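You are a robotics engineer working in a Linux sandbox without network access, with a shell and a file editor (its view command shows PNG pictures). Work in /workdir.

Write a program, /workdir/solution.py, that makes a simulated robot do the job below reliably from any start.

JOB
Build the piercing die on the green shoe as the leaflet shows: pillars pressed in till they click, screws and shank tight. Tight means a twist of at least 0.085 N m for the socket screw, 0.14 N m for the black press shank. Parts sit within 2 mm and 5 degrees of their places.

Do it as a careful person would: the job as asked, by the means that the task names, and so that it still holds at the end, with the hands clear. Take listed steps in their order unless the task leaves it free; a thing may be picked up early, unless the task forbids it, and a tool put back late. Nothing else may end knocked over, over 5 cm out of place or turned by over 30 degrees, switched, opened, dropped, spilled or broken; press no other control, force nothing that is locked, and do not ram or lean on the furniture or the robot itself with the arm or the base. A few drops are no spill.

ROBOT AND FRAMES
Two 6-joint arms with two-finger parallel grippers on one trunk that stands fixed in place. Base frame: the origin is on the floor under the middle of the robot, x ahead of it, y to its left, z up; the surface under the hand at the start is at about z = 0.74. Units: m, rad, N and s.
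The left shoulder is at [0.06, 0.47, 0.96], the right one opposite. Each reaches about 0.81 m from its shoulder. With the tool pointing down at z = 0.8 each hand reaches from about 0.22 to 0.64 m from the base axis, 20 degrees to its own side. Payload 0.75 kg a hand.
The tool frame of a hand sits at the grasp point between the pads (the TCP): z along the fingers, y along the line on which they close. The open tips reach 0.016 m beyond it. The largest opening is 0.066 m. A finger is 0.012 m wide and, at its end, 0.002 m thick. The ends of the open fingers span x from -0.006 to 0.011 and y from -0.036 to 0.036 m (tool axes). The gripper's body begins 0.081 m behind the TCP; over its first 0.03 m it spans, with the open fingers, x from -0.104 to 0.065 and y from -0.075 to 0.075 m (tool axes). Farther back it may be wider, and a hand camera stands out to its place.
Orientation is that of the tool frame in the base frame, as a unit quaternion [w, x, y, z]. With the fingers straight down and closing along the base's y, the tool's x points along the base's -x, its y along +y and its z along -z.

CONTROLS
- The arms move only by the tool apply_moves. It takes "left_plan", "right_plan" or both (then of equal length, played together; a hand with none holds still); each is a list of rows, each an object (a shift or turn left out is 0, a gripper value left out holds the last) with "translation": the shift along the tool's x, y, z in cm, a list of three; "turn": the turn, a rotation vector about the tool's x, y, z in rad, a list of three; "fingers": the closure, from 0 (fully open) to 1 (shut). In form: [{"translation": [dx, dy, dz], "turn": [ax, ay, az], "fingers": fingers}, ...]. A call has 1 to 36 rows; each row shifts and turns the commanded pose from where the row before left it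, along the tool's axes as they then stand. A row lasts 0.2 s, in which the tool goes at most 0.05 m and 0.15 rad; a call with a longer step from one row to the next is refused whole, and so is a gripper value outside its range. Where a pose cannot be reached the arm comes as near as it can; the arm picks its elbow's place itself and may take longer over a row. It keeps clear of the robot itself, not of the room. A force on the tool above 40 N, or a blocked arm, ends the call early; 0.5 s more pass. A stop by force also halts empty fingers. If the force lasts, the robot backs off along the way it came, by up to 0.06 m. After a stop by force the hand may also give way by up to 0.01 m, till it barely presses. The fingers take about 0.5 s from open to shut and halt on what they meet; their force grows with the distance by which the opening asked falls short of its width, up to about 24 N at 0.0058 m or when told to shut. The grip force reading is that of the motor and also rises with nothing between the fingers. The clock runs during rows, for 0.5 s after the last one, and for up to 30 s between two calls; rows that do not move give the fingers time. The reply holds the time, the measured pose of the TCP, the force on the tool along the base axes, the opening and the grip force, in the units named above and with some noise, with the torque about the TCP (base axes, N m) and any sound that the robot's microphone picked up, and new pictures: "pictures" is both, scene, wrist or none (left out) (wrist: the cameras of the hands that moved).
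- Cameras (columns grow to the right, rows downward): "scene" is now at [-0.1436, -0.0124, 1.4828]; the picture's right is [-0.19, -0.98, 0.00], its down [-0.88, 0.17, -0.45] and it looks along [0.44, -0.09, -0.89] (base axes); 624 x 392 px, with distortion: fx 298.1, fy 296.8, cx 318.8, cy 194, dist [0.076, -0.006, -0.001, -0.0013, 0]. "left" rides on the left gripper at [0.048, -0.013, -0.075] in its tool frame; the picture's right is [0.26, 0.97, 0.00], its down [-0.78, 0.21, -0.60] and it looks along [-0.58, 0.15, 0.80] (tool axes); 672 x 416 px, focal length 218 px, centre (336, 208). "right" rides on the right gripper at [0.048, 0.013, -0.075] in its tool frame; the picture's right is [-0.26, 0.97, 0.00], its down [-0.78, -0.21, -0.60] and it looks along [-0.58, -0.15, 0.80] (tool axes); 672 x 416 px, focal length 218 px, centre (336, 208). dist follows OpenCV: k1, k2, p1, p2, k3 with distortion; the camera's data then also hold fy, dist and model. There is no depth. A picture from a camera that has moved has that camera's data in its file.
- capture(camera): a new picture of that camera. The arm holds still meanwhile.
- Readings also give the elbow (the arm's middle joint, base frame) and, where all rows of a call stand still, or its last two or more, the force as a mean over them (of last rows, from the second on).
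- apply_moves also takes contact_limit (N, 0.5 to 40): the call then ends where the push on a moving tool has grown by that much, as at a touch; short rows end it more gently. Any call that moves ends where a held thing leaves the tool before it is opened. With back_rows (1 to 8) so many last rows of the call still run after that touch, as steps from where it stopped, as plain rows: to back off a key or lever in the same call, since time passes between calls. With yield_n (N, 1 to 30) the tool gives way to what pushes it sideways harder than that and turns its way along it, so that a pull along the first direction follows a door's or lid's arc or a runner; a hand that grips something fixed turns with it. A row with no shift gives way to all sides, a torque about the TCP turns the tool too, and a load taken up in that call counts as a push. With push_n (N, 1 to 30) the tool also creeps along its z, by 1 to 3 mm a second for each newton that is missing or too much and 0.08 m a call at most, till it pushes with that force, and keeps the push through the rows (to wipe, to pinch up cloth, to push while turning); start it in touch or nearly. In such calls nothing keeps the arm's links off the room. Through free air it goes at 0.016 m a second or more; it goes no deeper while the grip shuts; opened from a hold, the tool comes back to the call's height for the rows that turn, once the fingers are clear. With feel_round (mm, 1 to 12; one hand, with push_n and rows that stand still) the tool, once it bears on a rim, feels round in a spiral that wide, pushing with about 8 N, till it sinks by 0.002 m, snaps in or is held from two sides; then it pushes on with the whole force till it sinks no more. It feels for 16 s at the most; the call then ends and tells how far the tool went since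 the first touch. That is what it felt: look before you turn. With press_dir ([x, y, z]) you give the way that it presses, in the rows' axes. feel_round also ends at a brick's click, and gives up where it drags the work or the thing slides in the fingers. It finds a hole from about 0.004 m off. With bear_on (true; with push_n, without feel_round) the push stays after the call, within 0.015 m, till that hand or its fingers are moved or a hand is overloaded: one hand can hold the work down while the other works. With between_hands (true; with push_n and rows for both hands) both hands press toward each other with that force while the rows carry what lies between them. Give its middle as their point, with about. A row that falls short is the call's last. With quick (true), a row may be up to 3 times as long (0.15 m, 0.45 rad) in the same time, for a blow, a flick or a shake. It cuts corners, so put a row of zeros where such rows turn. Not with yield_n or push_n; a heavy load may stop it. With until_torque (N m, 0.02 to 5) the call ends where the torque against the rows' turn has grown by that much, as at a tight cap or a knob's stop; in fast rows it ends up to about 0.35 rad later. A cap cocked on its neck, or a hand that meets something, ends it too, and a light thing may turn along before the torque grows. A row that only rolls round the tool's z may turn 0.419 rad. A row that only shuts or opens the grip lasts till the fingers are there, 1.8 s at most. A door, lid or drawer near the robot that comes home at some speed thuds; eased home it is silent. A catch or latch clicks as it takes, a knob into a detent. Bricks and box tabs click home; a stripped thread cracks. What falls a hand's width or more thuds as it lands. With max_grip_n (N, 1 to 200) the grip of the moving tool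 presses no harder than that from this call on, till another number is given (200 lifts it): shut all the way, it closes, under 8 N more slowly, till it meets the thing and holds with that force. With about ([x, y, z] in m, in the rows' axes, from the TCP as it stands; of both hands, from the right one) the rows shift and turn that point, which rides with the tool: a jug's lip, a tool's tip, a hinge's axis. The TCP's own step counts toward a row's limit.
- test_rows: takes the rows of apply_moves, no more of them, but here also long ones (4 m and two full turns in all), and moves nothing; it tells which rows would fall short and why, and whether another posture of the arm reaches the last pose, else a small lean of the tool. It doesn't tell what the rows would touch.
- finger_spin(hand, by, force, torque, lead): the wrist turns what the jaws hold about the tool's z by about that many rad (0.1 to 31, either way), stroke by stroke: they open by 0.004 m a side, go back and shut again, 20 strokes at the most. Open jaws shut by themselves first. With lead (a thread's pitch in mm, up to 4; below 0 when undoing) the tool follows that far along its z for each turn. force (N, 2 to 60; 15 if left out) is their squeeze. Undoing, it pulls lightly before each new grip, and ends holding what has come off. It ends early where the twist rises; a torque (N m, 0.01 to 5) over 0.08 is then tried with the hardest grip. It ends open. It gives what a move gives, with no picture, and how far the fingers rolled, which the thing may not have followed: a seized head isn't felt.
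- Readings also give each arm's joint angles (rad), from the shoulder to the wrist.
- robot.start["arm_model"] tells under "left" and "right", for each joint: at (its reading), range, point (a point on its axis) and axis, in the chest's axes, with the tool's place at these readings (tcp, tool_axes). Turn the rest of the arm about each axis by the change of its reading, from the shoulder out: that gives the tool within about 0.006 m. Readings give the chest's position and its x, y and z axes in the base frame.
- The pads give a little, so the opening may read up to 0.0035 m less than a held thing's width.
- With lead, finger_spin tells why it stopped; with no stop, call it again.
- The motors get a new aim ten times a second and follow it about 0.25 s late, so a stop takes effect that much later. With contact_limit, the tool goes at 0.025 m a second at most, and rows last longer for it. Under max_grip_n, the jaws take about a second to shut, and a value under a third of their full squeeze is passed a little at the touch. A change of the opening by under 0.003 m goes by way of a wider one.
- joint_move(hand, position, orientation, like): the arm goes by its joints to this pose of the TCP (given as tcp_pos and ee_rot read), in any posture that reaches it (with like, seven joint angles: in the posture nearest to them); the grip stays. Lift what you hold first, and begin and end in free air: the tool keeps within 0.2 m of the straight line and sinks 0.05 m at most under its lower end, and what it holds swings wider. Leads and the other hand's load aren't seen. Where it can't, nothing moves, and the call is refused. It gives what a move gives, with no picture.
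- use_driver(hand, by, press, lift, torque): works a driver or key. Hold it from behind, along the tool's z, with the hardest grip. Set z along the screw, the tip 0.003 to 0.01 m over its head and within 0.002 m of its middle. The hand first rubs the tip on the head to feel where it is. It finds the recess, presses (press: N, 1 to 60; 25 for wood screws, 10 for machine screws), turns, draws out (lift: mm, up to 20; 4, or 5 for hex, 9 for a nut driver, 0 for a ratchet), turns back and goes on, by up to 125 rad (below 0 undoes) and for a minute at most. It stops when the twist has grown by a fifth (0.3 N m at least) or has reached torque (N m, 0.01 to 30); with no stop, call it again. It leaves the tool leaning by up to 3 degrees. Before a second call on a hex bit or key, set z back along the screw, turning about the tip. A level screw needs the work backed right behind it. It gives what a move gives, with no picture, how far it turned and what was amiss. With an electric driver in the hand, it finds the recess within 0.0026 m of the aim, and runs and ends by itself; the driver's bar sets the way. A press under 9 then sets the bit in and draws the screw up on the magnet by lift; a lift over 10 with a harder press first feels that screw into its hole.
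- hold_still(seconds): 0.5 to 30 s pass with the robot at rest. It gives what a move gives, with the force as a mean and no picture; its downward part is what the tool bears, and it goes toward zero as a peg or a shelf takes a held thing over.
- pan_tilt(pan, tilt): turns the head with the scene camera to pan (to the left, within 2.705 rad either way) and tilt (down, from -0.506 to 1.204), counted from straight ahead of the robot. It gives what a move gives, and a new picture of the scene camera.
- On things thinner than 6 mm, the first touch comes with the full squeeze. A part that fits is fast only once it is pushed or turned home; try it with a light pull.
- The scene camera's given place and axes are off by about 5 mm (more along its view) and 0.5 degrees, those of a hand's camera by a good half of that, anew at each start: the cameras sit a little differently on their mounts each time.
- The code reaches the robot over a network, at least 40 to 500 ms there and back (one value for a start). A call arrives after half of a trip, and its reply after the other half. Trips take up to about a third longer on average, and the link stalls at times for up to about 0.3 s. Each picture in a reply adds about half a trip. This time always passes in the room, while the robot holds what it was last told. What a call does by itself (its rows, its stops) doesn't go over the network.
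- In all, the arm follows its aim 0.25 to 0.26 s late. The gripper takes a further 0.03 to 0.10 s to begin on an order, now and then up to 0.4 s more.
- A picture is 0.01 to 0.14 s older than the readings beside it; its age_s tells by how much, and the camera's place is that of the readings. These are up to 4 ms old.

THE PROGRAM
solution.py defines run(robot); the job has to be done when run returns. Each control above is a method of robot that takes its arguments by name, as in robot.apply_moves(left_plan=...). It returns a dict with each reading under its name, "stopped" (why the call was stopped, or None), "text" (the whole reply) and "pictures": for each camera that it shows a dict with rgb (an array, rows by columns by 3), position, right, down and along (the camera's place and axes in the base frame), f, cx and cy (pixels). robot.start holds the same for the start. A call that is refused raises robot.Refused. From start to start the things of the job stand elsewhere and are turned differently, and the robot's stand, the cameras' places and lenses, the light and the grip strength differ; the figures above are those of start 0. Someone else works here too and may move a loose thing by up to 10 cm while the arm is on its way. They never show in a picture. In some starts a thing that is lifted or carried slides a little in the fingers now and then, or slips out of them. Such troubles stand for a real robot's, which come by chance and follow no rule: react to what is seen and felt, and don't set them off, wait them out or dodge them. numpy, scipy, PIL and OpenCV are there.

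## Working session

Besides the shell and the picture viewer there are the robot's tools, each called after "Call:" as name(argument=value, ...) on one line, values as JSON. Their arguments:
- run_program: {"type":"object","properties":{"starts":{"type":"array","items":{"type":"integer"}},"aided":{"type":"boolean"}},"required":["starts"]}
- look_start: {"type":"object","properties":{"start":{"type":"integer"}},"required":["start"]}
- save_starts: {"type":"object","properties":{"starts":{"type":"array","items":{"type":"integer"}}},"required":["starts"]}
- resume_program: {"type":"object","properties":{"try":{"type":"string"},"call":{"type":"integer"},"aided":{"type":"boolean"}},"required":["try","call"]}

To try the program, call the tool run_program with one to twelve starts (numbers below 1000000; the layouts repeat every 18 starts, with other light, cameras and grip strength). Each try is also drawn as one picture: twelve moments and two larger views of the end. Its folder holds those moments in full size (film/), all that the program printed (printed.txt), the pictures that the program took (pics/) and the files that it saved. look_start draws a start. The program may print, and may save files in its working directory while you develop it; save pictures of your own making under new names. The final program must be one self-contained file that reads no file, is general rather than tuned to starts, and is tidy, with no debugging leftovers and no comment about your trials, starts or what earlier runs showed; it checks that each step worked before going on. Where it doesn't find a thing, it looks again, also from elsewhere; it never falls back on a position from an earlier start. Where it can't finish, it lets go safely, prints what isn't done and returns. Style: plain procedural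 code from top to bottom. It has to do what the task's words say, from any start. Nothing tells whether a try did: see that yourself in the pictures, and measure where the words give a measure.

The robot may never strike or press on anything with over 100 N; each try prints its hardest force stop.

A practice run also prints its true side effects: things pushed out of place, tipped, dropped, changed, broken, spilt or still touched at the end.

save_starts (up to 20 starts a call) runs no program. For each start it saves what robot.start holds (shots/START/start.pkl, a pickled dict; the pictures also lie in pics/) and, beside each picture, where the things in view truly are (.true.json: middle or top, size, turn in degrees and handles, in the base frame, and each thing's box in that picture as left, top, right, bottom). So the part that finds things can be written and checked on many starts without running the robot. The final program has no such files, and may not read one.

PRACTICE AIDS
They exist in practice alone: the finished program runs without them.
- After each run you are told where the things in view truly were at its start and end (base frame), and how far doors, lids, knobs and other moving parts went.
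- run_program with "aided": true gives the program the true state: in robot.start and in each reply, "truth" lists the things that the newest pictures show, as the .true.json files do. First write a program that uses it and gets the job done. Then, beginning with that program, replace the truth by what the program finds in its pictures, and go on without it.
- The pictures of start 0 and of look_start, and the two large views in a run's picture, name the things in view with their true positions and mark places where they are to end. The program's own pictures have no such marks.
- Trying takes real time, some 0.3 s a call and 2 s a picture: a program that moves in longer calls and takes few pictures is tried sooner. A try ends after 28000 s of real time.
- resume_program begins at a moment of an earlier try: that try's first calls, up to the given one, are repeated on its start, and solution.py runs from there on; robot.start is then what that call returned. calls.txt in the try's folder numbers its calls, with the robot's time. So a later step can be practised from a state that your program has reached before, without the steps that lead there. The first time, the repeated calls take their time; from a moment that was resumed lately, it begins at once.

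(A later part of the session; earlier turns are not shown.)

```bash
cd /workdir; cat src/a_head.py src/b_arm.py src/c_parts.py
```

```text
"""Build the piercing die on the green shoe, in the order of its leaflet."""
import itertools
import re

import cv2
import numpy as np
from scipy.spatial.transform import Rotation

cv2.setNumThreads(1)
MM = 1e-3
DEG = np.pi / 180
TABLE = 0.74
HANDS = ("left", "right")
SIDE = {"left": 1, "right": -1}

link = {}       # the robot
arms = {}       # per hand: readings, servo lag, calibration and the part it holds
things = {}     # everything found on the table, by name


class Trouble(Exception):
    """A step did not work."""


class Missing(Trouble):
    """A part is not where the map has it."""


# ---------------------------------------------------------------- poses

def pose(position=(0, 0, 0), turn=(0, 0, 0)):
    """A 4x4 pose from a position and a rotation vector."""
    T = np.eye(4)
    T[:3, :3] = cv2.Rodrigues(np.array(turn, float))[0]
    T[:3, 3] = position
    return T


def turn_of(R):
    """The rotation vector of a pose or rotation matrix, exact for small turns."""
    axis = np.array([R[2, 1] - R[1, 2], R[0, 2] - R[2, 0], R[1, 0] - R[0, 1]]) / 2
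    sine = np.linalg.norm(axis)
    return axis * np.arctan2(sine, (np.trace(R[:3, :3]) - 1) / 2) / max(sine, 1e-12)


def twist(T):
    return np.r_[T[:3, 3], turn_of(T)]


def nudge(d):
    return pose(d[:3], d[3:])


def inv(T):
    out = np.eye(4)
    out[:3, :3] = T[:3, :3].T
    out[:3, 3] = -T[:3, :3].T @ T[:3, 3]
    return out


def carry(T, points):
    return np.asarray(points) @ T[:3, :3].T + T[:3, 3]


def about_z(angle, position=(0, 0, 0)):
    c, s = np.cos(angle), np.sin(angle)
    return np.array([[c, -s, 0, position[0]], [s, c, 0, position[1]], [0, 0, 1, position[2]], [0, 0, 0, 1.0]])


def about_y(angle, position=(0, 0, 0)):
    c, s = np.cos(angle), np.sin(angle)
    return np.array([[c, 0, s, position[0]], [0, 1, 0, position[1]], [-s, 0, c, position[2]], [0, 0, 0, 1.0]])


def raised(T, height):
    return about_z(0, (0, 0, height)) @ T


def heading(T):
    return np.arctan2(T[1, 0], T[0, 0])


def tool_pose(position, yaw, lean):
    """Fingers down, leaning toward the direction yaw; with a lean above 0 the camera is underneath."""
    return about_z(yaw, position) @ about_y(np.pi - lean)


# ---------------------------------------------------------------- the arms

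SHOULDER = {hand: np.array([0.06, 0.47 * SIDE[hand], 0.96]) for hand in HANDS}
UPPER_ARM = np.array([0.05955, 0, 0.3])
FOREARM, HAND_LENGTH = 0.3, 0.1997
REACH = 0.589
JOINT_LOW = np.array([-2.9, -1.7, 0.1, -2.2, 0.18, -2.99])
JOINT_HIGH = np.array([2.9, 1.215, 3.0, 2.2, 2.1, 2.99])
PACE = np.array([0.075, 0.05, 0.06, 0.13, 0.13, 0.14])
OPEN = 0.066
EASY_LIFT = 11.0    # the moment that a shoulder raises with ease, in N m; it stalls at some 11.6


def forward(hand, q):
    """The tool's pose at joint angles q, and its Jacobian."""
    s = -SIDE[hand]
    base = about_z(s * q[0], SHOULDER[hand])
    upper = base @ about_y(q[1])
    fore = upper @ about_y(q[2], UPPER_ARM)
    roll = fore @ about_z(s * q[3], (0, 0, FOREARM))
    bend = roll @ about_y(q[4])
    tool = bend @ about_z(s * q[5], (0, 0, HAND_LENGTH))
    axes = np.array([s * base[:3, 2], upper[:3, 1], fore[:3, 1], s * roll[:3, 2], bend[:3, 1], s * tool[:3, 2]])
    levers = tool[:3, 3] - np.array([link[:3, 3] for link in (base, upper, fore, roll, bend, tool)])
    return tool, np.vstack([np.cross(axes, levers).T, axes.T])


def wrist_of(hand, T):
    return T[:3, 3] - HAND_LENGTH * T[:3, 2] - SHOULDER[hand]


def bearing(hand, point):
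    return np.arctan2(point[1] - SHOULDER[hand][1], point[0] - SHOULDER[hand][0])


def inverse(hand, T):
    """The joint readings at which the tool truly is at T, or as near as the arm reaches."""
    s, wrist = -SIDE[hand], wrist_of(hand, T)
    upper, kink = np.linalg.norm(UPPER_ARM), np.arctan2(UPPER_ARM[0], UPPER_ARM[2])
    far = min(np.linalg.norm(wrist), REACH + 0.004)
    elbow = np.arccos(np.clip((far ** 2 - upper ** 2 - FOREARM ** 2) / (2 * upper * FOREARM), -1, 1))
    swing = np.arctan2(wrist[1], wrist[0])
    lift = (np.arctan2(np.hypot(*wrist[:2]), wrist[2]) - kink
            - np.arctan2(FOREARM * np.sin(elbow), upper + FOREARM * np.cos(elbow)))
    M = (about_z(swing) @ about_y(lift + elbow + kink))[:3, :3].T @ T[:3, :3]
    return np.array([s * swing, lift, elbow + kink, s * np.arctan2(M[1, 2], M[0, 2]),
                     np.arccos(np.clip(M[2, 2], -1, 1)), s * np.arctan2(M[2, 1], -M[2, 0])]) - arms[hand]["offset"]


def strain(hand, T):
    """How awkward a pose is for an arm; infinite where it cannot take it."""
    far = np.linalg.norm(wrist_of(hand, T))
    if far > REACH:
        return np.inf
    q = inverse(hand, T)
    if (q < JOINT_LOW).any() or (q > JOINT_HIGH).any():
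        return np.inf
    beyond = np.maximum([(far - 0.55) / 0.03, (q[1] - 1.1) / 0.08, (0.7 - q[4]) / 0.25], 0)
    return beyond @ beyond + 0.3 * (q[3] / min(q[4], 1)) ** 2 + 0.1 * q[5] ** 2


def tool_now(hand):
    return forward(hand, arms[hand]["q"] + arms[hand]["offset"])[0]


def take_readings(reply):
    """Keep a reply's readings; the fine TCP reading sharpens the coarse joint angles."""
    for hand in HANDS:
        q = np.delete(reply[hand + "_joint angles"], 2)
        T, J = forward(hand, q)
        J = J[:3]
        q += J.T @ np.linalg.solve(J @ J.T + 0.004 * np.eye(3), reply[hand + "_tcp_pos"] - T[:3, 3])
        arms[hand].update(q=q, opening=reply[hand + "_opening"])
        if arms[hand]["held"]:
            things[arms[hand]["held"]]["T"] = tool_now(hand) @ arms[hand]["grip"]


def moments(hand, q, mass):
    """The moments on the shoulder of the arm's own weight and of a mass in its hand."""
    T = forward(hand, q)[0]
    return (2.3 * np.sin(q[1] + 0.2) + 11.4 * np.hypot(*wrist_of(hand, T)[:2]),
            mass * 9.81 * np.hypot(*(T[:2, 3] - SHOULDER[hand][:2])))


def friction_band(hand, q):
    """Middle and half width of the band by which each joint trails its command."""
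    held = arms[hand]["held"]
    weight, load = moments(hand, q, things[held]["mass"] if held else 0.0)
    middle = np.array([0, -3.6 * weight - 5.2 * load, -3.0 - 2.3 * load, 0, -1.0, 0])
    half = np.array([2.8, 9.5 + 1.5 * weight + 2.0 * load, 7.0, 2.8, 3.8, 3.2])
    return middle * 1e-3, half * 1e-3


def rows_between(A, B):
    """The rows for apply_moves that take the commanded pose from A to B."""
    step = twist(inv(A) @ B)
    if abs(step[:5]).max() < 1e-6 and abs(step[5]) < 0.419:
        return [{"turn": [0, 0, float(step[5])]}]
    count = int(max(np.linalg.norm(step[:3]) / 0.048, np.linalg.norm(step[3:]) / 0.145)) + 1
    shifts = [pose(turn=-step[3:] * k / count)[:3, :3] @ step[:3] * 100 / count for k in range(count)]
    return [{"translation": shift.tolist(), "turn": (step[3:] / count).tolist()} for shift in shifts]


def commands_for(hand, path, relax, rub):
    """Joint commands that lead each joint by its friction band, so that the readings follow the path."""
    arm = arms[hand]
    middle, half = friction_band(hand, arm["q"])
    lead = np.clip((arm["lag"] - middle) / half, -1, 1)
    last, run, commands = arm["q"].copy(), np.zeros(6), []
    for q in path:
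        step = np.where(abs(q - last) > 0.0006, q - last, 0)
        run = np.where(step * run < 0, step, run + step)
        lead = np.where(step != 0, np.sign(step), lead)
        last += step
        middle, half = friction_band(hand, q)
        commands.append(q + middle + lead * half + np.sign(step) * rub * np.array([0, 0, 0, 8, 5, 10]) * 1e-3)
    if relax:
        commands += [commands[-1], path[-1] + middle]
    return commands, run, middle + (not relax) * lead * half


def follow(paths, relax=False, touching=False, rub=0.0, fingers=None, **options):
    """Move one or both arms along paths of joint readings. Returns the last reply."""
    plans, ends = {}, {}
    for hand, path in paths.items():
        commands, run, lag = commands_for(hand, path, relax, rub)
        poses = [forward(hand, q)[0] for q in [arms[hand]["q"] + arms[hand]["lag"]] + commands]
        plans[hand] = [row for A, B in zip(poses, poses[1:]) for row in rows_between(A, B)]
        ends[hand] = commands[-1], run, lag
        if fingers is not None:
            plans[hand].insert(0, {"fingers": float(np.clip(1 - fingers / OPEN, 0, 1))})
    count = max(len(plan) for plan in plans.values())
    before = {hand: arms[hand]["q"] + arms[hand]["lag"] for hand in HANDS}
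    for first in range(0, count, 36):
        rows = {hand + "_plan": (plan + [{}] * count)[first:min(first + 36, count)] for hand, plan in plans.items()}
        reply = link["robot"].apply_moves(**rows, **options)
        reply["cut"] = bool(reply["stopped"]) or "out of reach" in reply["text"]
        if reply["cut"]:
            break
    take_readings(reply)
    for hand, arm in arms.items():
        heard = re.findall(r"\b(snap|click|pop)", reply["text"])
        if heard and arm["held"] and kind_of(arm["held"]) == "pillar":
            things[arm["held"]]["clicked"] = heard[-1] != "pop"
        if hand not in paths:
            arm["lag"] = before[hand] - arm["q"]
        elif reply["cut"]:
            arm["lag"] = friction_band(hand, arm["q"])[0]
        else:
            command, run, lag = ends[hand]
            arm["lag"] = command - arm["q"]
            if not touching:
                arm["lag"] += np.clip(abs(run) / 0.05, 0, 0.8) * np.clip(lag - arm["lag"], -0.015, 0.015)
    for arm in arms.values():
        if arm["held"] and arm["opening"] < 0.003:
            name, arm["held"] = arm["held"], None
            raise Missing(name + " slipped out of the fingers")
    return reply


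def paced(postures, pace=1.0):
    """Rows along a line of postures that start and end gently, so that no joint falls behind the others."""
    way = np.r_[0, np.cumsum((abs(np.diff(postures, axis=0)) / PACE).max(1) + 1e-9)] / pace
    count = max(1, int(np.ceil(way[-1] + 3 if way[-1] > 4 else 4 * np.sqrt(way[-1]) - 1)))
    steps = np.minimum(np.minimum(np.arange(count) + 1, count - np.arange(count)), 4)
    at = np.cumsum(steps) / steps.sum() * way[-1]
    return list(np.transpose([np.interp(at, way, joint) for joint in np.transpose(postures)]))


def straight(hand, A, B, pace=1.0):
    """Joint readings along the straight line from tool pose A to tool pose B."""
    d = twist(inv(A) @ B)
    return paced([inverse(hand, A @ nudge(d * share)) for share in np.linspace(0, 1, 9)], pace)


def move(hand, T, pace=0.6, **options):
    return follow({hand: straight(hand, tool_now(hand), T, pace)}, **options)


def reset_command(hand, T):
    """Go to T by the joints, after which the arm's command is known exactly. Returns whether the robot did so."""
    q = inverse(hand, T)
    q += friction_band(hand, q)[0]
    command = forward(hand, q)[0]
    x, y, z, w = Rotation.from_matrix(command[:3, :3]).as_quat()
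    try:
        take_readings(link["robot"].joint_move(hand=hand, position=command[:3, 3].tolist(), orientation=[w, x, y, z],
                                               like=np.insert(q, 2, 0).tolist()))
    except link["robot"].Refused:
        return False
    arms[hand]["lag"] = q - arms[hand]["q"]
    return True


# ---------------------------------------------------------------- the parts

def slab(size, colour, holes=(), mass=0.0):
    """A flat thing: its size and holes (x, y, radius) in mm; the origin is under its middle."""
    size = np.array(size) * MM
    corners = np.array([(x, y, z) for x in (-0.5, 0.5) for y in (-0.5, 0.5) for z in (0, 1)]) * size
    return dict(size=size, holes=np.reshape(holes, (-1, 3)) * MM, hull=corners, colour=colour, mass=mass)


def turned(sections, colour, mass=0.0, tip=0.0):
    """A round thing: its sections (radius, from, to) in mm above its foot; lying, its head end is tip degrees up."""
    sections = np.array(sections) * MM
    radius, length = sections[:, 0].max(), sections[:, 2].max()
    hull = [(r * np.cos(a), r * np.sin(a), z) for r, *ends in sections for z in ends for a in np.arange(8) * np.pi / 4]
    return dict(sections=sections, size=np.array([2 * radius, 2 * radius, length]), hull=np.array(hull),
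                colour=colour, mass=mass, tip=tip * DEG)


def drilled(places, radius):
    return [(x, y, radius) for x, y in places]


PILLAR_HOLES = [(-83, 0), (83, 0)]
PUNCH_HOLES = [(-49.5, 0), (-16.5, 0), (16.5, 0), (49.5, 0)]
SCREW_HOLES = [(-57, 21), (57, -21)]
DOWELS = [(-57, -21), (57, 21)]
KINDS = {
    "shoe": slab((208, 96, 22), "green", drilled(PILLAR_HOLES, 8) + drilled(SCREW_HOLES, 2.9)),
    "die plate": slab((132, 56, 11), "steel", drilled(SCREW_HOLES + DOWELS, 3.2) + drilled(PUNCH_HOLES, 2.7), 0.6),
    "stripper": slab((132, 56, 10), "dark", drilled(SCREW_HOLES + DOWELS, 3.2) + drilled(PUNCH_HOLES, 2.9), 0.55),
    "punch plate": slab((198, 42, 10), "steel", drilled(PILLAR_HOLES, 8.45) + drilled(PUNCH_HOLES, 4.45), 0.6),
    "blue plate": slab((198, 42, 10), "blue", drilled(PILLAR_HOLES, 8.4) + [(0, 0, 6)], 0.6),
    "screw": turned([(2.2, 0, 0.8), (2.9, 0.8, 28), (5, 28, 33.7)], "dark", 0.01, 4),
    "pillar": turned([(8, 0, 105), (12, 16.5, 20.5), (6.3, 105, 110)], "steel", 0.17, -2.6),
    "spring": turned([(13, 0, 46)], "red", 0.04),
    "punch": turned([(1.8, 0, 1), (2.5, 1, 21), (4, 21, 44), (6.3, 44, 54)], "steel", 0.02, 5),
    "shank": turned([(6, 0, 9.5), (12.5, 9.5, 49.5)], "dark", 0.14),
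    "dowel": turned([(3, 0, 22)], "steel"),
    "rack": slab((250, 34, 40), "wood"),
    "short rest": slab((92, 160, 20), "wood"),
    "long rest": slab((148, 160, 20), "wood"),
    "block": slab((150, 36, 26), "wood", [(-55, 0, 3.3), (-15, 0, 3.3), (40, 0, 6.3)]),
    "post": slab((33, 33, 60), "wood"),
    "key": turned([(3, 0, 22), (7, 22, 34)], "dark"),
    "handle": slab((62, 25, 26), "orange"),
    "leaflet": slab((430, 20, 300), "white"),
    "base": slab((360, 1400, 150), None),
}


def kind_of(name):
    return name.rstrip(" 1234")


def add_thing(name, T):
    things[name] = dict(KINDS[kind_of(name)], T=T)


def seat_at(x, y, z):
    return pose(np.array([x, y, z]) * MM)


def join_die(name, seat):
    """From now on this thing moves with the shoe."""
    things[name].update(seat=seat, T=things["shoe"]["T"] @ seat)


def die():
    """The shoe and all that sits on it, as one thing."""
    return dict(T=things["shoe"]["T"], members=[thing for thing in things.values() if "seat" in thing])


def on_die(T):
    """A pose given on the die, in the base frame."""
    return things["shoe"]["T"] @ T


def move_die(T):
    level = about_z(heading(T), (*T[:2, 3], TABLE))
    for thing in die()["members"]:
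        thing["T"] = level @ thing["seat"]


def centre_of(thing):
    return carry(thing["T"], (0, 0, thing["size"][2] / 2))


def lying(thing, middle, yaw):
    """The pose of a round thing that lies on the table with its head toward yaw."""
    T = about_z(yaw, (*middle, 0)) @ about_y(np.pi / 2 - thing["tip"]) @ pose((0, 0, -thing["size"][2] / 2))
    return raised(T, TABLE - carry(T, thing["hull"])[:, 2].min())


def distance(thing, points):
    """About how far points are from a thing's surface; below 0 inside it."""
    p = carry(inv(thing["T"]), points)
    if "sections" not in thing:
        return (abs(p - thing["size"] * [0, 0, 0.5]) - thing["size"] / 2).max(-1)
    out, z = np.hypot(p[..., 0], p[..., 1]), p[..., 2]
    gaps = [np.maximum(out - radius, np.maximum(low - z, z - high)) for radius, low, high in thing["sections"]]
    return np.min(gaps, 0)
```

```bash
cd /workdir; cat src/d_see.py
```

```text
# ---------------------------------------------------------------- seeing

CAMERA = {"left": pose((0.048, -0.013, -0.075), np.array([-31.13, -23.96, 72.4]) * DEG),
          "right": pose((0.048, 0.013, -0.075), np.array([-25.67, -33.38, 100.8]) * DEG)}
FINGER = np.array([(-5, 0, 16), (3, 8, 14), (8, 0, 16), (11, 33, -26), (8, 4, -23), (-30, 7, -53), (20, 14, -42),
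                   (7, 42, -19), (6, 9, -41), (25, 31, -44), (29, 10, -70), (22, 25, -71), (-28, 31, -72)]) * MM
random = np.random.default_rng(0)


def camera_of(view):
    arm = arms[view["hand"]]
    return forward(view["hand"], view["q"] + arm["offset"])[0] @ arm["mount"]


def project(view, points):
    """Pixels of points given in the camera's frame."""
    return points[..., :2] / np.maximum(points[..., 2:], 1e-3) * view["f"] + view["centre"]


def free_pixels(view, margin=2):
    """Where the picture is not covered by the hand's own fingers."""
    free = np.ones(view["rgb"].shape[:2], np.uint8)
    for side in (-1, 1):
        finger = (FINGER + [0, view["opening"] / 2, 0]) * [1, side, 1]
        corners = project(view, carry(inv(arms[view["hand"]]["mount"]), finger)).clip(-3000, 3000)
        for piece in (corners[:6], corners[4:]):
            cv2.fillConvexPoly(free, cv2.convexHull(piece.round().astype(np.int32)), 0)
    free[370:] = 0
    return cv2.erode(free, np.ones((2 * margin + 1,) * 2, np.uint8))


def ground_points(view, pixels, height):
    """Where the rays through pixels meet a level plane."""
    T = camera_of(view)
    rays = np.c_[(pixels - view["centre"]) / view["f"], np.ones(len(pixels))] @ T[:3, :3].T
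    return T[:2, 3] + rays[:, :2] * (height - T[2, 3]) / np.minimum(rays[:, 2:], -1e-3)


def colour_map(view, colour):
    """How much each pixel has a colour (0 to 1), judged against the table in the same picture."""
    light = np.log(cv2.GaussianBlur(view["rgb"], (0, 0), 0.7).astype(np.float32) + 6)
    rows, columns = np.nonzero(free_pixels(view)[::8, ::8])
    x, y = ground_points(view, np.c_[columns, rows] * 8.0, TABLE).T
    table = light[::8, ::8][rows, columns][(x > 0.2) & (x < 0.7) & (abs(y) < 0.48)]
    table = table[(abs(table[:, 0] - table[:, 1]) < 0.25) & (table[:, 1] - table[:, 2] > 0.08)]
    if len(table) > 50:
        view["table"] = np.median(table, axis=0)
    red, green, blue = cv2.split(light - view["table"].astype(np.float32))
    warm, cool = red - green, blue - green

    def above(value, limit, width):
        return np.clip((value - limit) / width + 0.5, 0, 1)

    if colour == "green":
        return above(-warm, 0.3, 0.2) * above(-cool, -0.42, 0.1)
    if colour == "blue":
        return above(cool, 0.55, 0.2)
    if colour == "red":
        return above(warm, 0.55, 0.2) * above(cool, -0.05, 0.15)
    if colour == "orange":
        return above(warm, 0.45, 0.2) * above(-cool, 0.2, 0.15)
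    if colour == "wood":
        return above(warm, 0.13, 0.1) * above(-warm, -0.5, 0.1)
    if colour == "white":
        return above(blue, 0, 4)
    if colour == "dark":
        black = above(-green, 1.25, 0.5)      # black takes on the tint of what stands near it
        return above(-green, 0.25, 0.3) * above(cool, 0.08 - 0.2 * black, 0.1) * above(-abs(warm), -0.22, 0.1)
    if colour == "table":
        return above(-abs(cool), -0.1, 0.06) * above(-abs(warm), -0.11, 0.06)
    return above(cool, 0.11, 0.1) * above(-abs(warm), -0.17, 0.08)


def hides(thing, points, eye):
    """Which points a thing hides from the eye; both are given in the thing's frame."""
    rays = eye - points
    rays[abs(rays) < 1e-9] = 1e-9
    start = 1.2 * MM / np.linalg.norm(rays, axis=1)
    if "sections" not in thing:
        high = thing["size"] * [0.5, 0.5, 1] - 0.05 * MM
        a, b = (np.r_[-high[:2], 0.05 * MM] - points) / rays, (high - points) / rays
        return np.maximum(np.minimum(a, b).max(1), start) < np.minimum(np.maximum(a, b).min(1), 1)
    nearest = -(points[:, :2] * rays[:, :2]).sum(1) / (rays[:, :2] ** 2).sum(1)
    hidden = np.zeros(len(points), bool)
    for radius, low, high in thing["sections"]:
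        a, b = (low - points[:, 2]) / rays[:, 2], (high - points[:, 2]) / rays[:, 2]
        first, last = np.maximum(np.minimum(a, b), start), np.minimum(np.maximum(a, b), 1)
        spot = points[:, :2] + np.clip(nearest, first, last)[:, None] * rays[:, :2]
        hidden |= (first < last) & (np.hypot(*spot.T) < radius - 0.05 * MM)
    return hidden


def outline(thing, eye, spacing):
    """Points on the edges that a thing shows to the eye, with the edges' directions."""
    def line(a, b):
        length = np.linalg.norm(np.subtract(b, a))
        count = int(length / spacing) + 1
        along = np.subtract(b, a) / length
        return a + np.outer((np.arange(count) + 0.5) * length / count, along), np.tile(along, (count, 1))

    def ring(x, y, z, radius):
        count = max(10, int(8 * radius / spacing))
        angle = np.arange(count) * 2 * np.pi / count
        c, s = np.cos(angle), np.sin(angle)
        return np.c_[x + radius * c, y + radius * s, z + 0 * c], np.c_[-s, c, 0 * c]

    members = thing.get("members", [dict(thing, seat=np.eye(4))])
    if "members" in thing:
        edges = []
        for member in members:
            points, directions = outline(member, carry(inv(member["seat"]), eye), spacing)
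            edges.append((carry(member["seat"], points), directions @ member["seat"][:3, :3].T))
    elif "sections" in thing:
        edges = []
        for radius, low, high in thing["sections"]:
            edges += [ring(0, 0, z, radius) for z in (low, high)]
            spread = np.arccos(min(1, radius / (np.hypot(*eye[:2]) + 1e-9)))
            for angle in np.arctan2(eye[1], eye[0]) + np.array([-spread, spread]):
                x, y = radius * np.cos(angle), radius * np.sin(angle)
                edges.append(line((x, y, low), (x, y, high)))
    else:
        x, y, top = thing["size"] * [0.5, 0.5, 1]
        corners = [(-x, -y), (x, -y), (x, y), (-x, y)]
        edges = [line((*corners[k - 1], z), (*corners[k], z)) for k in range(4) for z in (0, top)]
        edges += [ring(hx, hy, top, radius) for hx, hy, radius in thing["holes"]]
    points, directions = np.vstack([e[0] for e in edges]), np.vstack([e[1] for e in edges])
    for member in members:
        back = inv(member["seat"])
        shown = ~hides(member, carry(back, points), carry(back, eye))
        points, directions = points[shown], directions[shown]
    return points, directions


def visible_edges(view, thing, T, free):
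    """A thing's edge pixels if it stood at T (camera frame), their normals, and how they shift with its pose."""
    eye = inv(T)[:3, 3]
    points, directions = outline(thing, eye, 3 * np.linalg.norm(eye) / view["f"])
    seen = carry(T, points)
    pixels = project(view, seen)
    keep = (seen[:, 2] > 0.02) & (pixels > 3).all(1) & (pixels < np.array(free.shape[::-1]) - 4).all(1)
    keep[keep] = free[tuple(pixels[keep, ::-1].round().astype(int).T)] > 0
    camera = camera_of(view)
    for other in things.values():
        if keep.any() and not any(other is member for member in thing.get("members", [thing])):
            back = inv(other["T"]) @ camera
            keep[keep] = ~hides(other, carry(back, seen[keep]), back[:3, 3])
    points, directions, seen, pixels = points[keep], directions[keep], seen[keep], pixels[keep]
    shift = np.zeros((len(points), 2, 3))
    shift[:, 0, 0] = shift[:, 1, 1] = 1
    shift[:, :, 2] = -seen[:, :2] / seen[:, 2:]
    shift = (shift * view["f"] / seen[:, 2:, None]) @ T[:3, :3]
    along = np.einsum("nij,nj->ni", shift, directions)
    normals = along[:, ::-1] * [1, -1] / (np.linalg.norm(along, axis=1, keepdims=True) + 1e-9)
    return pixels, normals, np.concatenate([shift, np.cross(points[:, None], shift)], axis=2)


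def gradients(view):
    smooth = cv2.GaussianBlur(np.sqrt(view["rgb"].astype(np.float32) / 255 + 0.02), (0, 0), 0.7)
    return cv2.Sobel(smooth, cv2.CV_32F, 1, 0) / 8, cv2.Sobel(smooth, cv2.CV_32F, 0, 1) / 8


def search_edges(slopes, free, pixels, normals, shift, spread):
    """The pose step, within its likely spread, that lays the most edge points on edges running their way."""
    steps = random.multivariate_normal(np.zeros(6), 1.5 * spread, 1200, method="eigh")
    flat = shift.reshape(-1, 6).T
    margin = abs(steps[:100] @ flat).max() + 8
    low = np.maximum(pixels.min(0) - margin, 0).astype(int)
    window = np.s_[low[1]:int(pixels[:, 1].max() + margin), low[0]:int(pixels[:, 0].max() + margin)]
    gx, gy = slopes[0][window], slopes[1][window]
    xx, yy, xy = ((a * b) @ np.ones(3, np.float32) for a, b in ((gx, gx), (gy, gy), (gx, gy)))
    maps = []
    for angle in np.arange(8) * np.pi / 8:
        c, s = float(np.cos(angle)), float(np.sin(angle))
        across = c * c * xx + s * s * yy + 2 * c * s * xy
        maps.append(across / (4 * (xx + yy) - 3 * across + 0.012 ** 2) * free[window])
    facing = np.round(np.arctan2(normals[:, 1], normals[:, 0]) * 8 / np.pi).astype(int) % 8
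    stiffness, sway = np.linalg.inv(spread), flat @ flat.T / len(pixels)
    for blur, scatters in ((7, (4, 2.5)), (3, (2, 1.2)), (1, (0.8, 0.5))):
        if blur > margin - 6:
            continue
        disc = cv2.getStructuringElement(cv2.MORPH_ELLIPSE, (blur, blur))
        wide = np.array([cv2.GaussianBlur(cv2.dilate(m, disc), (0, 0), 0.3 + 0.35 * blur) for m in maps])
        for scatter in scatters:
            at = np.rint(pixels - low + (steps @ flat).reshape(len(steps), -1, 2)).astype(np.int32)
            score = wide[facing, at[..., 1].clip(0, wide.shape[1] - 1), at[..., 0].clip(0, wide.shape[2] - 1)].mean(1)
            best = steps[np.argsort(0.004 * ((steps @ stiffness) * steps).sum(1) - score)[:25]]
            near = np.linalg.inv(stiffness + 4 * sway / scatter ** 2)
            noise = random.multivariate_normal(np.zeros(6), near, 400, method="eigh")
            steps = np.vstack([best, np.repeat(best, 16, 0) + noise])
    return steps[0]


def nearest_edges(slopes, pixels, normals, reach):
    """How far along its normal each point is from an edge, and how strong that edge is."""
    offsets = np.arange(-reach, reach + 0.01, 0.5)
    profile = 0
    for aside in (-1, 0, 1):
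        at = (pixels + aside * normals[:, ::-1] * [-1, 1])[:, None] + offsets[:, None] * normals[:, None]
        for axis in (0, 1):
            slope = cv2.remap(slopes[axis], at.astype(np.float32), None, cv2.INTER_CUBIC)
            profile = profile + slope * normals[:, None, axis:axis + 1]
    profile = np.linalg.norm(profile, axis=2) / 3
    middle, nearness = profile[:, 1:-1], np.exp(-1.4 * (offsets[1:-1] / reach) ** 2)
    peaks = (middle >= profile[:, :-2]) * (middle > profile[:, 2:]) * np.sqrt(middle) * nearness
    index, rows = peaks.argmax(1) + 1, np.arange(len(pixels))
    before, peak, after = (profile[rows, index + k] for k in (-1, 0, 1))
    fine = np.clip(0.25 * (before - after) / np.minimum(before - 2 * peak + after, -1e-9), -0.5, 0.5)
    return offsets[index] + fine, peak * (peaks.max(1) > 0)


def fit(view, thing, spread, guess=None):
    """Lay a thing's edges on a picture. spread is the covariance of its pose, in its own frame.

    Returns its pose, the share of its edges that were found, their number and the information gained."""
    camera, free = camera_of(view), free_pixels(view)
    guess = thing["T"] if guess is None else guess
    start, step = inv(camera) @ guess, np.zeros(6)
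    nothing = dict(T=guess, score=0.0, count=0)
    pixels, normals, shift = visible_edges(view, thing, start, free)
    if len(pixels) < 12:
        return nothing
    slopes, stiffness = gradients(view), np.linalg.inv(spread)
    if np.einsum("nij,jk,nik->n", shift, spread, shift).mean() > 1.2 ** 2:
        thin = slice(None, None, len(pixels) // 200 + 1)
        step = search_edges(slopes, free, pixels[thin], normals[thin], shift[thin], spread)
    for reach, scale in ((4, 1.5), (3, 1.0), (2.5, 0.6), (2.5, 0.5)):
        pixels, normals, shift = visible_edges(view, thing, start @ nudge(step), free)
        if len(pixels) < 12:
            return nothing
        offsets, strength = nearest_edges(slopes, pixels, normals, reach)
        A, change = np.einsum("ni,nij->nj", normals, shift), np.zeros(6)
        for _ in range(4):
            weight = strength ** 2 / (strength ** 2 + 0.012 ** 2) / (1 + ((offsets - A @ change) / scale) ** 2) ** 2
            information = A.T @ (weight[:, None] * A)
            change = np.linalg.solve(information + stiffness, A.T @ (weight * offsets) - stiffness @ step)
        step = twist(nudge(step) @ nudge(change))
    found = strength ** 2 / (strength ** 2 + 0.008 ** 2) / (1 + (offsets - A @ change) ** 4)
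    return dict(T=guess @ nudge(step), score=found.mean(), count=len(pixels), information=information)


def spread_of(shift, height, tilt, yaw, T=np.eye(4)):
    """A pose covariance in the frame T, from deviations on the table in mm and degrees."""
    R = np.kron(np.eye(2), T[:3, :3])
    return R.T @ np.diag(np.array([shift * MM, shift * MM, height * MM, tilt * DEG, tilt * DEG, yaw * DEG]) ** 2) @ R


def locate(views, thing, T, spread, count=3):
    """Fit a thing in the views that show most of it. Returns its pose and the share of its edges found."""
    shown = [len(visible_edges(view, thing, inv(camera_of(view)) @ T, free_pixels(view))[0]) for view in views]
    scores = []
    for index in np.argsort(shown)[::-1][:count]:
        result = fit(views[index], thing, spread, T)
        if result["count"]:
            scores.append(result["score"])
        if result["score"] > 0.45:
            T = result["T"]
            spread = np.linalg.inv(np.linalg.inv(spread) + 0.3 * result["information"]) + spread_of(0.5, 0.3, 0.1, 0.1)
    return T, np.mean(scores) if scores else 0.0
```

```bash
cd /workdir; cat src/e_map.py
```

```text
# ---------------------------------------------------------------- calibration and the map of the table

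CELL, CORNER, CELLS = 0.0025, np.array([0.15, -0.65]), (280, 520)
LEAFLET_LEAN = 25 * DEG
PLATES = ("die plate", "stripper", "punch plate", "blue plate")
SMALL_PARTS = ("spring 1", "spring 2", "shank", "screw 1", "screw 2")
RACK = {"pillar 1": (-100, 23.5), "pillar 2": (-45, 23.5),
        "punch 1": (0, 10), "punch 2": (36, 10), "punch 3": (72, 10), "punch 4": (108, 10)}
LIKELY, SURE = 0.6, 0.7     # scores above which a part is taken to be there, and without a closer look
table_top = {}


def calibrate(sightings):
    """Find the joints' offsets, the cameras' seats and the slabs' places that best explain the sightings."""
    names = sorted({name for _, name, _, _ in sightings})
    prior = np.array([1.0, 0.5, 0.5, 2.5, 2.5, 3.0] * np.array(DEG)).tolist() + [3 * MM] * 3 + [0.3 * DEG] * 3
    for round_ in range(8):
        H = np.diag(np.r_[np.tile(prior, 2) ** -2.0, np.ones(3 * len(names))])
        state = [np.r_[arms[hand]["offset"], twist(inv(CAMERA[hand]) @ arms[hand]["mount"])] for hand in HANDS]
        g = -H @ np.r_[np.concatenate(state), np.zeros(3 * len(names))]
        for view, name, seen, information in sightings:
            hand, T = view["hand"], things[name]["T"]
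            tool, J = forward(hand, view["q"] + arms[hand]["offset"])
            camera = tool @ arms[hand]["mount"]
            A = np.zeros((6, len(g)))
            first = 12 * HANDS.index(hand)
            for column, origin, motion in ((first, tool, J), (first + 6, camera, np.kron(np.eye(2), camera[:3, :3]))):
                slide = motion[:3] + np.cross(motion[3:].T, T[:3, 3] - origin[:3, 3]).T
                A[:, column:column + 6] = -np.vstack([T[:3, :3].T @ slide, T[:3, :3].T @ motion[3:]])
            A[[0, 1, 5], 24 + 3 * names.index(name) + np.arange(3)] = 1
            error = twist(inv(T) @ camera @ seen)
            W = np.linalg.inv(np.linalg.inv(information + np.eye(6)) + spread_of(0.25, 0.25, 0.08, 0.08))
            if round_ > 2:
                W /= 1 + error @ W @ error / 12
            H += A.T @ W @ A
            g += A.T @ W @ error
        step = np.linalg.solve(H, g)
        for hand, d in zip(HANDS, step[:24].reshape(2, 12)):
            arms[hand]["offset"] = arms[hand]["offset"] + d[:6]
            arms[hand]["mount"] = arms[hand]["mount"] @ nudge(d[6:])
        for name, (x, y, yaw) in zip(names, step[24:].reshape(-1, 3)):
            things[name]["T"] = things[name]["T"] @ about_z(yaw, (x, y, 0))
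    return np.linalg.inv(H)


def sighting(view, name, spread, guess=None):
    result = fit(view, things[name], spread, guess)
    if result["score"] > 0.55 and result["count"] > 40:
        return [(view, name, inv(camera_of(view)) @ result["T"], result["information"])]
    return []


def shoe_guess(view):
    """The shoe's pose from its green patch, where a picture shows the whole of it."""
    green = (colour_map(view, "green") > 0.5).astype(np.uint8) * free_pixels(view, 12)
    contours = cv2.findContours(green, cv2.RETR_EXTERNAL, cv2.CHAIN_APPROX_NONE)[0]
    for contour in sorted(contours, key=cv2.contourArea, reverse=True)[:2]:
        rim = ground_points(view, contour[:, 0].astype(float), TABLE + 0.016)
        middle, (length, width), angle = cv2.minAreaRect(rim.astype(np.float32))
        if width > length:
            length, width, angle = width, length, angle + 90
        if 0.19 < length < 0.25 and 0.085 < width < 0.13:
            return about_z((angle % 180 - 180) * DEG, (*middle, TABLE))
    return None


def open_pixels(view, known):
    """Where the picture shows neither the fingers nor any of the known things."""
    free, back = free_pixels(view), inv(camera_of(view))
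    for thing in known:
        corners = carry(back @ thing["T"], thing["hull"])
        behind = corners[:, 2] < 0.01
        a, b = corners[~behind][:, None], corners[behind][None]
        cuts = a + (b - a) * (a[..., 2:] - 0.01) / (a[..., 2:] - b[..., 2:])
        corners = np.vstack([corners[~behind], cuts.reshape(-1, 3)])
        if len(corners):
            hull = cv2.convexHull(project(view, corners).round().astype(np.int32))
            cv2.fillConvexPoly(free, hull, 0)
            cv2.polylines(free, [hull], True, 0, 3)
    return free


def sifted(views, colour, known=None):
    """The views with two more layers: where they show this colour, and where they show anything not yet known."""
    if known is None:
        known = [thing for name, thing in things.items() if name != "leaflet" or colour == "steel"]
    masks = [open_pixels(view, known) * np.uint8(255) for view in views]
    return [dict(view, layers=cv2.merge([(colour_map(view, colour) * mask).astype(np.uint8), mask]))
            for view, mask in zip(views, masks)]


def ground_map(views, heights):
    """How much each cell of the table has the sifted colour at these heights, as a mean over the views that see it."""
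    x, y = np.meshgrid(np.arange(CELLS[0], dtype=np.float32), np.arange(CELLS[1], dtype=np.float32))
    total, weights = np.zeros_like(x), np.full_like(x, 500.0)
    for view in views:
        lens = np.array([[view["f"], 0, view["centre"][0]], [0, view["f"], view["centre"][1]], [0, 0, 1]])
        for height in heights:
            plane = [[CELL, 0, CORNER[0]], [0, CELL, CORNER[1]], [0, 0, height], [0, 0, 1]]
            H = lens @ inv(camera_of(view))[:3] @ plane
            flat = cv2.warpPerspective(view["layers"], H, CELLS, flags=cv2.INTER_LINEAR | cv2.WARP_INVERSE_MAP)
            found, seen = cv2.split(flat)
            depth = float(H[2, 0]) * x + float(H[2, 1]) * y + float(H[2, 2])
            weight = (depth > 0.04) / (depth ** 2 + 0.15 ** 2) / len(heights)
            total += weight * found
            weights += weight * seen
    return total / weights


def cover(views, thing, T):
    """By how many pixels a round thing at T covers more of the sifted colour than of anything else."""
    total = 0
    for view in views:
        corners, shape = carry(inv(camera_of(view)) @ T, thing["hull"]), np.zeros(view["rgb"].shape[:2], np.uint8)
        if corners[:, 2].min() > 0.04:
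            for section in project(view, corners).reshape(-1, 16, 2):
                cv2.fillConvexPoly(shape, cv2.convexHull((section * 8).astype(np.int32)), 1, shift=3)
            total += view["layers"][shape > 0].sum(0) @ [1, -0.5] / 255
    return total


def patches(layer, length, width, row=(0,)):
    """Where on the table a patch of this size, or a row of them, stands out of a ground map: middles and directions."""
    span = length + np.ptp(row)
    cells = int(np.hypot(span, width) / 2 / CELL) + 6
    x, y = np.meshgrid(*[np.arange(-cells, cells + 1) * CELL] * 2)
    best, direction = np.zeros_like(layer), np.zeros_like(layer)
    for yaw in np.linspace(-np.pi, 0, 1 if span == width else int(min(45, 300 * span + 6)), endpoint=False):
        c, s = np.cos(yaw), np.sin(yaw)
        along = np.min([abs(c * x + s * y - at) for at in row], 0)
        beyond = np.maximum(along - length / 2, abs(c * y - s * x) - width / 2)
        inside, ring = beyond < 0, (beyond > 0.002) & (beyond < 0.01)
        contrast = cv2.filter2D(layer, -1, inside / inside.sum() - ring / ring.sum())
        direction[contrast > best] = yaw
        best = np.maximum(best, contrast)
    found, least = [], 0.12
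    while len(found) < 6:
        _, contrast, _, (column, row) = cv2.minMaxLoc(best)
        if contrast < least:
            break
        middle = CORNER + CELL * np.array([column, row])
        if on_table(middle, 0.01):
            found.append((middle, float(direction[row, column])))
            least = max(least, 0.55 * contrast)
        cv2.circle(best, (column, row), int(max(span / 2, 0.018) / CELL), 0, -1)
    return found


def on_table(point, margin=0.0):
    """Whether a point lies on the table, and not behind the leaflet."""
    along, behind, _ = carry(inv(things["leaflet"]["T"]), (*point[:2], TABLE))
    inside = cv2.pointPolygonTest(table_top["rim"], (float(point[0]), float(point[1])), True)
    return inside > margin and (behind < -margin or abs(along) > 0.21)


def candidates(views, kind, way, floor):
    """Poses in which the pictures show a kind of thing "upright", "lying" or "upside down", with their scores."""
    thing = KINDS[kind]
    length, width, height = thing["size"]

    def located(T, yaw, count=3):
        return locate(views, thing, T, spread_of(2 + 15 * length, 0.7, 0.3, yaw, T), count)

    if "sections" not in thing:
        return [located(about_z(yaw, (*middle, floor)), 2.5)
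                for middle, yaw in patches(ground_map(views, [floor + height]), length, width)]
    if way == "lying":
        return [max((located(raised(lying(thing, middle, yaw + turn), floor - TABLE), 6, 6) for turn in (0, np.pi)),
                    key=lambda entry: cover(views, thing, entry[0]))
                for middle, yaw in patches(ground_map(views, [floor + width / 2]), height, 0.7 * width)]
    layer = ground_map(views, floor + height * np.array([0.35, 0.65, 0.9]))
    flip = about_y(np.pi, (0, 0, height)) if way == "upside down" and len(thing["sections"]) > 1 else np.eye(4)
    return [located(pose((*middle, floor)) @ flip, 0.01) for middle, _ in patches(layer, 0.7 * width, 0.7 * width)]


def top_score(found):
    return max((score for _, score in found), default=0.0)


def resting_poses(views, kind, floor=TABLE):
    """Poses, with their scores, in which the pictures show one more thing of a kind at rest on a floor."""
    thing, found = KINDS[kind], []
    views = sifted(views, thing["colour"])
    for way in ("upright", "lying", "upside down")[:1 + len(thing.get("sections", ()))]:
        if top_score(found) < LIKELY:
            found += [(T, score) for T, score in candidates(views, kind, way, floor)
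                      if all(distance(other, centre_of(dict(thing, T=T))) > 0.003 for other in things.values())]
    return found


def likeliest(name, found):
    if top_score(found) < LIKELY:
        raise Missing("not seen: " + name)
    return max(found, key=lambda entry: entry[1])[0]


def seek(views, name, poses):
    """The likeliest of the poses(views) of a part. What the pictures leave in doubt is looked at from close by."""
    visited = []
    while True:
        found = sorted(poses(views), key=lambda entry: -entry[1])
        spots = [centre_of(dict(KINDS[kind_of(name)], T=T)) for T, score in found if score > 0.25]
        spots = [spot for spot in spots if all(np.linalg.norm(spot - other) > 0.04 for other in visited)]
        if top_score(found) > SURE or not spots or len(visited) == 3:
            return likeliest(name, found)
        visited.append(spots[0])
        views = views + close_views(spots[0])


def brightness(views, T):
    """How bright the top of a plate is against the table."""
    values = []
    for view in views:
        spot = carry(inv(camera_of(view)) @ T, (0, 0.014, 0.01))
        column, row = project(view, spot).round().astype(int)
        if 0 <= row < view["rgb"].shape[0] and 0 <= column < view["rgb"].shape[1] and free_pixels(view)[row, column]:
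            values.append(np.log(view["rgb"][row, column, 1] + 6.0) - view["table"][1])
    return np.median(values)


def leaflet_pose(views):
    """The leaflet leans back from the long straight line behind the shoe at which the table gives way to white."""
    white = ground_map(sifted(views, "white"), [TABLE + 0.002])
    rise = np.clip(25 * (np.roll(white, -2, 1) - np.roll(white, 2, 1)), -1, 1)
    rise[:, :int((things["shoe"]["T"][0, 3] + 0.08 - CORNER[0]) / CELL)] = 0
    x, y = np.meshgrid(*[np.arange(-90, 91) * CELL] * 2)
    lines = []
    for yaw in np.arange(-115, -64.9, 0.5) * DEG:
        c, s = np.cos(yaw), np.sin(yaw)
        line = np.exp(-((c * y - s * x) / 0.004) ** 2) * (abs(c * x + s * y) < KINDS["leaflet"]["size"][0] / 2)
        _, share, _, cell = cv2.minMaxLoc(cv2.filter2D(rise, -1, line / line.sum(), borderType=cv2.BORDER_CONSTANT))
        lines.append((share, yaw, cell))
    share, yaw, cell = max(lines)
    if share < 0.55:
        raise Trouble("the leaflet was not seen")
    foot = about_z(yaw, (*CORNER + CELL * np.array(cell), TABLE))
    return foot @ pose(turn=(-LEAFLET_LEAN, 0, 0)) @ pose((0, 0.008, 0))


def calibrate_on(views, names, spread):
    sightings = [entry for view in views for name in names for entry in sighting(view, name, spread)]
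    calibrate(sightings)
    move_die(things["shoe"]["T"])


def map_shoe(views):
    """Find the shoe and get a first calibration from it."""
    sightings = []
    for view in views:
        guess = shoe_guess(view)
        if guess is not None:
            add_thing("shoe", guess)
            sightings += sighting(view, "shoe", spread_of(6, 8, 3, 2))
    if len({view["hand"] for view, *_ in sightings}) < 2 or len(sightings) < 5:
        raise Trouble("the shoe was not seen")
    calibrate(sightings)
    join_die("shoe", np.eye(4))
    for number, (x, y) in enumerate(DOWELS, 1):
        add_thing(f"dowel {number}", np.eye(4))
        join_die(f"dowel {number}", seat_at(x, y, 22))
    calibrate_on(views, ["shoe"], spread_of(2, 2, 0.7, 0.7))


def map_table(views):
    """Find the leaflet and the rim of the table."""
    add_thing("leaflet", leaflet_pose(views))
    bare = (ground_map(sifted(views, "table"), [TABLE]) > 0.6).astype(np.uint8)
    bare = cv2.morphologyEx(bare, cv2.MORPH_OPEN, np.ones((7, 7)))
    rim = max(cv2.findContours(bare, cv2.RETR_EXTERNAL, cv2.CHAIN_APPROX_NONE)[0], key=cv2.contourArea)
    rim = CORNER + CELL * cv2.convexHull(rim)
    rim[..., 0] = np.minimum(rim[..., 0], things["leaflet"]["T"][0, 3] + 0.08)
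    table_top["rim"] = rim.astype(np.float32)


def map_plates(views):
    """Find the four plates on their rests and finish the calibration with them."""
    for name, kind in zip(PLATES[::-1], ("blue plate", "punch plate", "die plate", "die plate")):
        if name not in things:
            add_thing(name, likeliest(name, resting_poses(views, kind, TABLE + 0.02)))
    poses = sorted((things[name]["T"] for name in ("stripper", "die plate")), key=lambda T: brightness(views, T))
    things["stripper"]["T"], things["die plate"]["T"] = poses
    for name in PLATES:
        things[name]["T"] = about_z(heading(things[name]["T"]), (*things[name]["T"][:2, 3], TABLE + 0.02))
    for spread in (spread_of(3, 2, 0.7, 1), spread_of(1, 1, 0.4, 0.4)):
        calibrate_on(views, ("shoe",) + PLATES, spread)
    for rest, pair in (("short rest", PLATES[:2]), ("long rest", PLATES[2:])):
        A, B = (things[name]["T"] for name in pair)
        add_thing(rest, about_z(heading(A), (*(A + B)[:2, 3] / 2, TABLE)))
        things[pair[0]]["home"], things[pair[1]]["home"] = A, B


def map_rack(views):
    """Find the rack, with its pillars and punches, by the row of the punches' heads."""
    seats = {"rack": np.eye(4)} | {name: seat_at(along, 0, height) for name, (along, height) in RACK.items()}
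    rack = dict(members=[dict(KINDS[kind_of(name)], seat=seat) for name, seat in seats.items()])
    heads = ground_map(sifted(views, "steel"), [TABLE + 0.063])
    for middle, yaw in patches(heads, 0.011, 0.011, (-0.054, -0.018, 0.018, 0.054)):
        guesses = [about_z(yaw + turn, (*middle, TABLE)) @ seat_at(-54, 0, 0) for turn in (0, np.pi)]
        T, score = max((locate(views, rack, T, spread_of(3, 0.5, 0.2, 2)) for T in guesses), key=lambda entry: entry[1])
        if score > 0.54:
            for name, seat in seats.items():
                add_thing(name, about_z(heading(T), (*T[:2, 3], TABLE)) @ seat)
                things[name]["home"] = things[name]["T"]
            return
    raise Trouble("the rack was not seen")


def map_block(views):
    """Find the hex key by its handle, and the block that runs from its foot."""
    handles = patches(ground_map(sifted(views, "orange"), [TABLE + 0.114]), 0.06, 0.02)
    if not handles:
        raise Trouble("the hex key was not seen")
    bare = ground_map(sifted(views, "table"), [TABLE + 0.02])
    spots = [[(x, y, 0) for x in np.linspace(-0.07, 0.06, 27) for y in (-aside, aside)] for aside in (0.008, 0.03)]

    def contrast(T):
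        cells = np.clip((carry(T, spots)[..., :2] - CORNER) / CELL + 0.5, 0, np.array(CELLS) - 1).astype(int)
        inside, beside = bare[cells[..., 1], cells[..., 0]]
        return beside.mean() - inside.mean()

    middle, yaw = handles[0]
    guesses = [about_z(way, (*middle, TABLE)) @ seat_at(-107, 0, 0) for way in np.arange(0, 2 * np.pi, 0.03)]
    add_thing("block", locate(views, KINDS["block"], max(guesses, key=contrast), spread_of(4, 0.5, 0.2, 3))[0])
    add_thing("post", things["block"]["T"] @ seat_at(107, 0, 0))
    add_thing("key", things["post"]["T"] @ seat_at(0, 0, 60))
    add_thing("handle", about_z(yaw, carry(things["post"]["T"], (0, 0, 0.094))))


def map_small_parts(views):
    for name in SMALL_PARTS:
        if name not in things:
            add_thing(name, seek(views, name, lambda views: resting_poses(views, kind_of(name))))


# ---------------------------------------------------------------- finding a fallen part

LEVELS = 56
GREYS = ("steel", "dark", "white", None)


def footprints():
    """Two maps of the table: how many cells high things stand on it, and where a hand could get at a fallen part."""
    def cells(points):
        return cv2.convexHull(((points[..., :2] - CORNER) / CELL).round().astype(np.int32))

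    heights, area, reach = np.zeros((3, *CELLS[::-1]), np.float32)
    hulls = [carry(thing["T"], thing["hull"]) for name, thing in things.items() if name not in ("leaflet", "base")]
    for hull in sorted(hulls, key=lambda hull: hull[:, 2].max()):
        cv2.fillConvexPoly(heights, cells(hull), (hull[:, 2].max() - TABLE) / CELL)
    cv2.fillConvexPoly(area, cells(table_top["rim"]), 1)
    behind = carry(things["leaflet"]["T"], [(x, y, 0) for x in (-0.23, 0.23) for y in (-0.02, 0.3)])
    for shoulder in SHOULDER.values():
        cv2.circle(reach, cells(shoulder[None])[0, 0].tolist(), int(0.76 / CELL), 1, -1)
    return heights, cv2.fillConvexPoly(area * reach, cells(behind), 0)


def filling(thing):
    """Points spread through a thing, counted from its middle."""
    length, width, height = thing["size"]
    if "sections" not in thing:
        return np.array([(x * length, y * width, 0)
                         for x in np.linspace(-0.48, 0.48, 13) for y in np.linspace(-0.45, 0.45, 6)])
    return np.array([(0.7 * radius * np.cos(angle), 0.7 * radius * np.sin(angle), z - height / 2)
                     for radius, low, high in thing["sections"] for z in np.arange(low + 0.5 * MM, high, height / 16)
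                     for angle in np.arange(4) * np.pi / 2 + 300 * z])


def fullest_pose(grid, heights, thing):
    """The pose in which a thing fills most of a grid's colour and rests on something; and how much it fills."""
    points, round_ = filling(thing), "sections" in thing
    cells = np.argwhere(grid >= 0.5 * grid.max())
    odds = grid[tuple(cells.T)].astype(float) ** 4 + 1e-9
    middles = np.r_[CORNER, TABLE] + CELL * cells[random.choice(len(cells), 8000, p=odds / odds.sum()), ::-1]
    angles = random.normal(size=(8000, 3)) * [0.35 * (not round_), 0.15 * (not round_), 3]
    if round_:
        ways = [0, np.pi / 2 - thing["tip"], np.pi * (len(thing["sections"]) > 1)]
        angles[:, 1] = random.choice(ways, 8000, p=[0.1, 0.8, 0.1])
    turns = Rotation.from_euler("xyz", angles)
    for scale in 0.7 ** np.arange(10):
        R = turns.as_matrix()
        placed = middles[:, None] + points @ R.transpose(0, 2, 1)
        x, y, z = np.rint((placed - np.r_[CORNER, TABLE]) / CELL).astype(int).T
        x, y = x.clip(0, CELLS[0] - 1), y.clip(0, CELLS[1] - 1)
        unlikely = np.maximum(-z.min(0), 0) + np.maximum((z - heights[y, x]).min(0) - 3, 0)
        on_edge = np.maximum(0.7 - R[:, 2, 2], 0) * (not round_)
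        scores = grid[z.clip(0, len(grid) - 1), y, x].mean(0) - 0.05 * unlikely - on_edge
        best = np.repeat(np.argsort(-scores)[:80], 20)
        noise = scale * random.normal(size=(1600, 6)) * (np.arange(1600) % 20 > 0)[:, None]
        middles = middles[best] + 0.1 * thing["size"].max() * noise[:, :3]
        turns = Rotation.from_rotvec(0.25 * noise[:, 3:] * [not round_, not round_, 1]) * turns[best]
    return pose(middles[0], turns[0].as_rotvec()) @ pose((0, 0, -thing["size"][2] / 2)), scores.max()


def fallen_poses(views, thing, apart):
    """Poses in which the pictures show a thing, apart from all others or anywhere, scored by colour and by edges."""
    colour, round_, cells = thing["colour"], "sections" in thing, int(thing["size"].max() / CELL / 2)
    alike = [other for other in things.values() if other["colour"] == colour or {other["colour"], colour} <= set(GREYS)]
    views, (heights, area) = sifted(views, colour, None if apart else alike * round_), footprints()
    if apart:
        area *= cv2.dilate(heights, np.ones((11, 11))) == 0
    grid = np.array([ground_map(views, [TABLE + CELL * level]) for level in range(2 * cells + 2 if apart else LEVELS)])
    grid = area * (grid - [cv2.GaussianBlur(layer, (0, 0), thing["size"][1] / CELL) for layer in grid])
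    level = np.arange(len(grid))[:, None, None]
    highest = cv2.dilate(heights, np.ones((cells, cells))) + 2 * cells * round_ + 12
    grid *= (level >= heights * round_) & (level < highest)
    found = []
    for _ in range(6):
        T, filled = fullest_pose(grid, heights, thing)
        column, row = ((centre_of(dict(thing, T=T))[:2] - CORNER) / CELL).astype(int)
        grid[:, max(row - cells // 2, 0):row + cells // 2, max(column - cells // 2, 0):column + cells // 2] *= 0.3
        lowest = carry(T, thing["hull"])[:, 2].min() - TABLE
        settled = round_ and lowest < 0.006
        if filled > 0.25:
            T = raised(T, -lowest * settled)
            T, score = locate(views, thing, T, spread_of(3, *((0.7, 0.3) if settled else (3, 4)), 4, T), 6)
            found.append((T, score + 0.4 * (filled - 0.3)))
    return found
```

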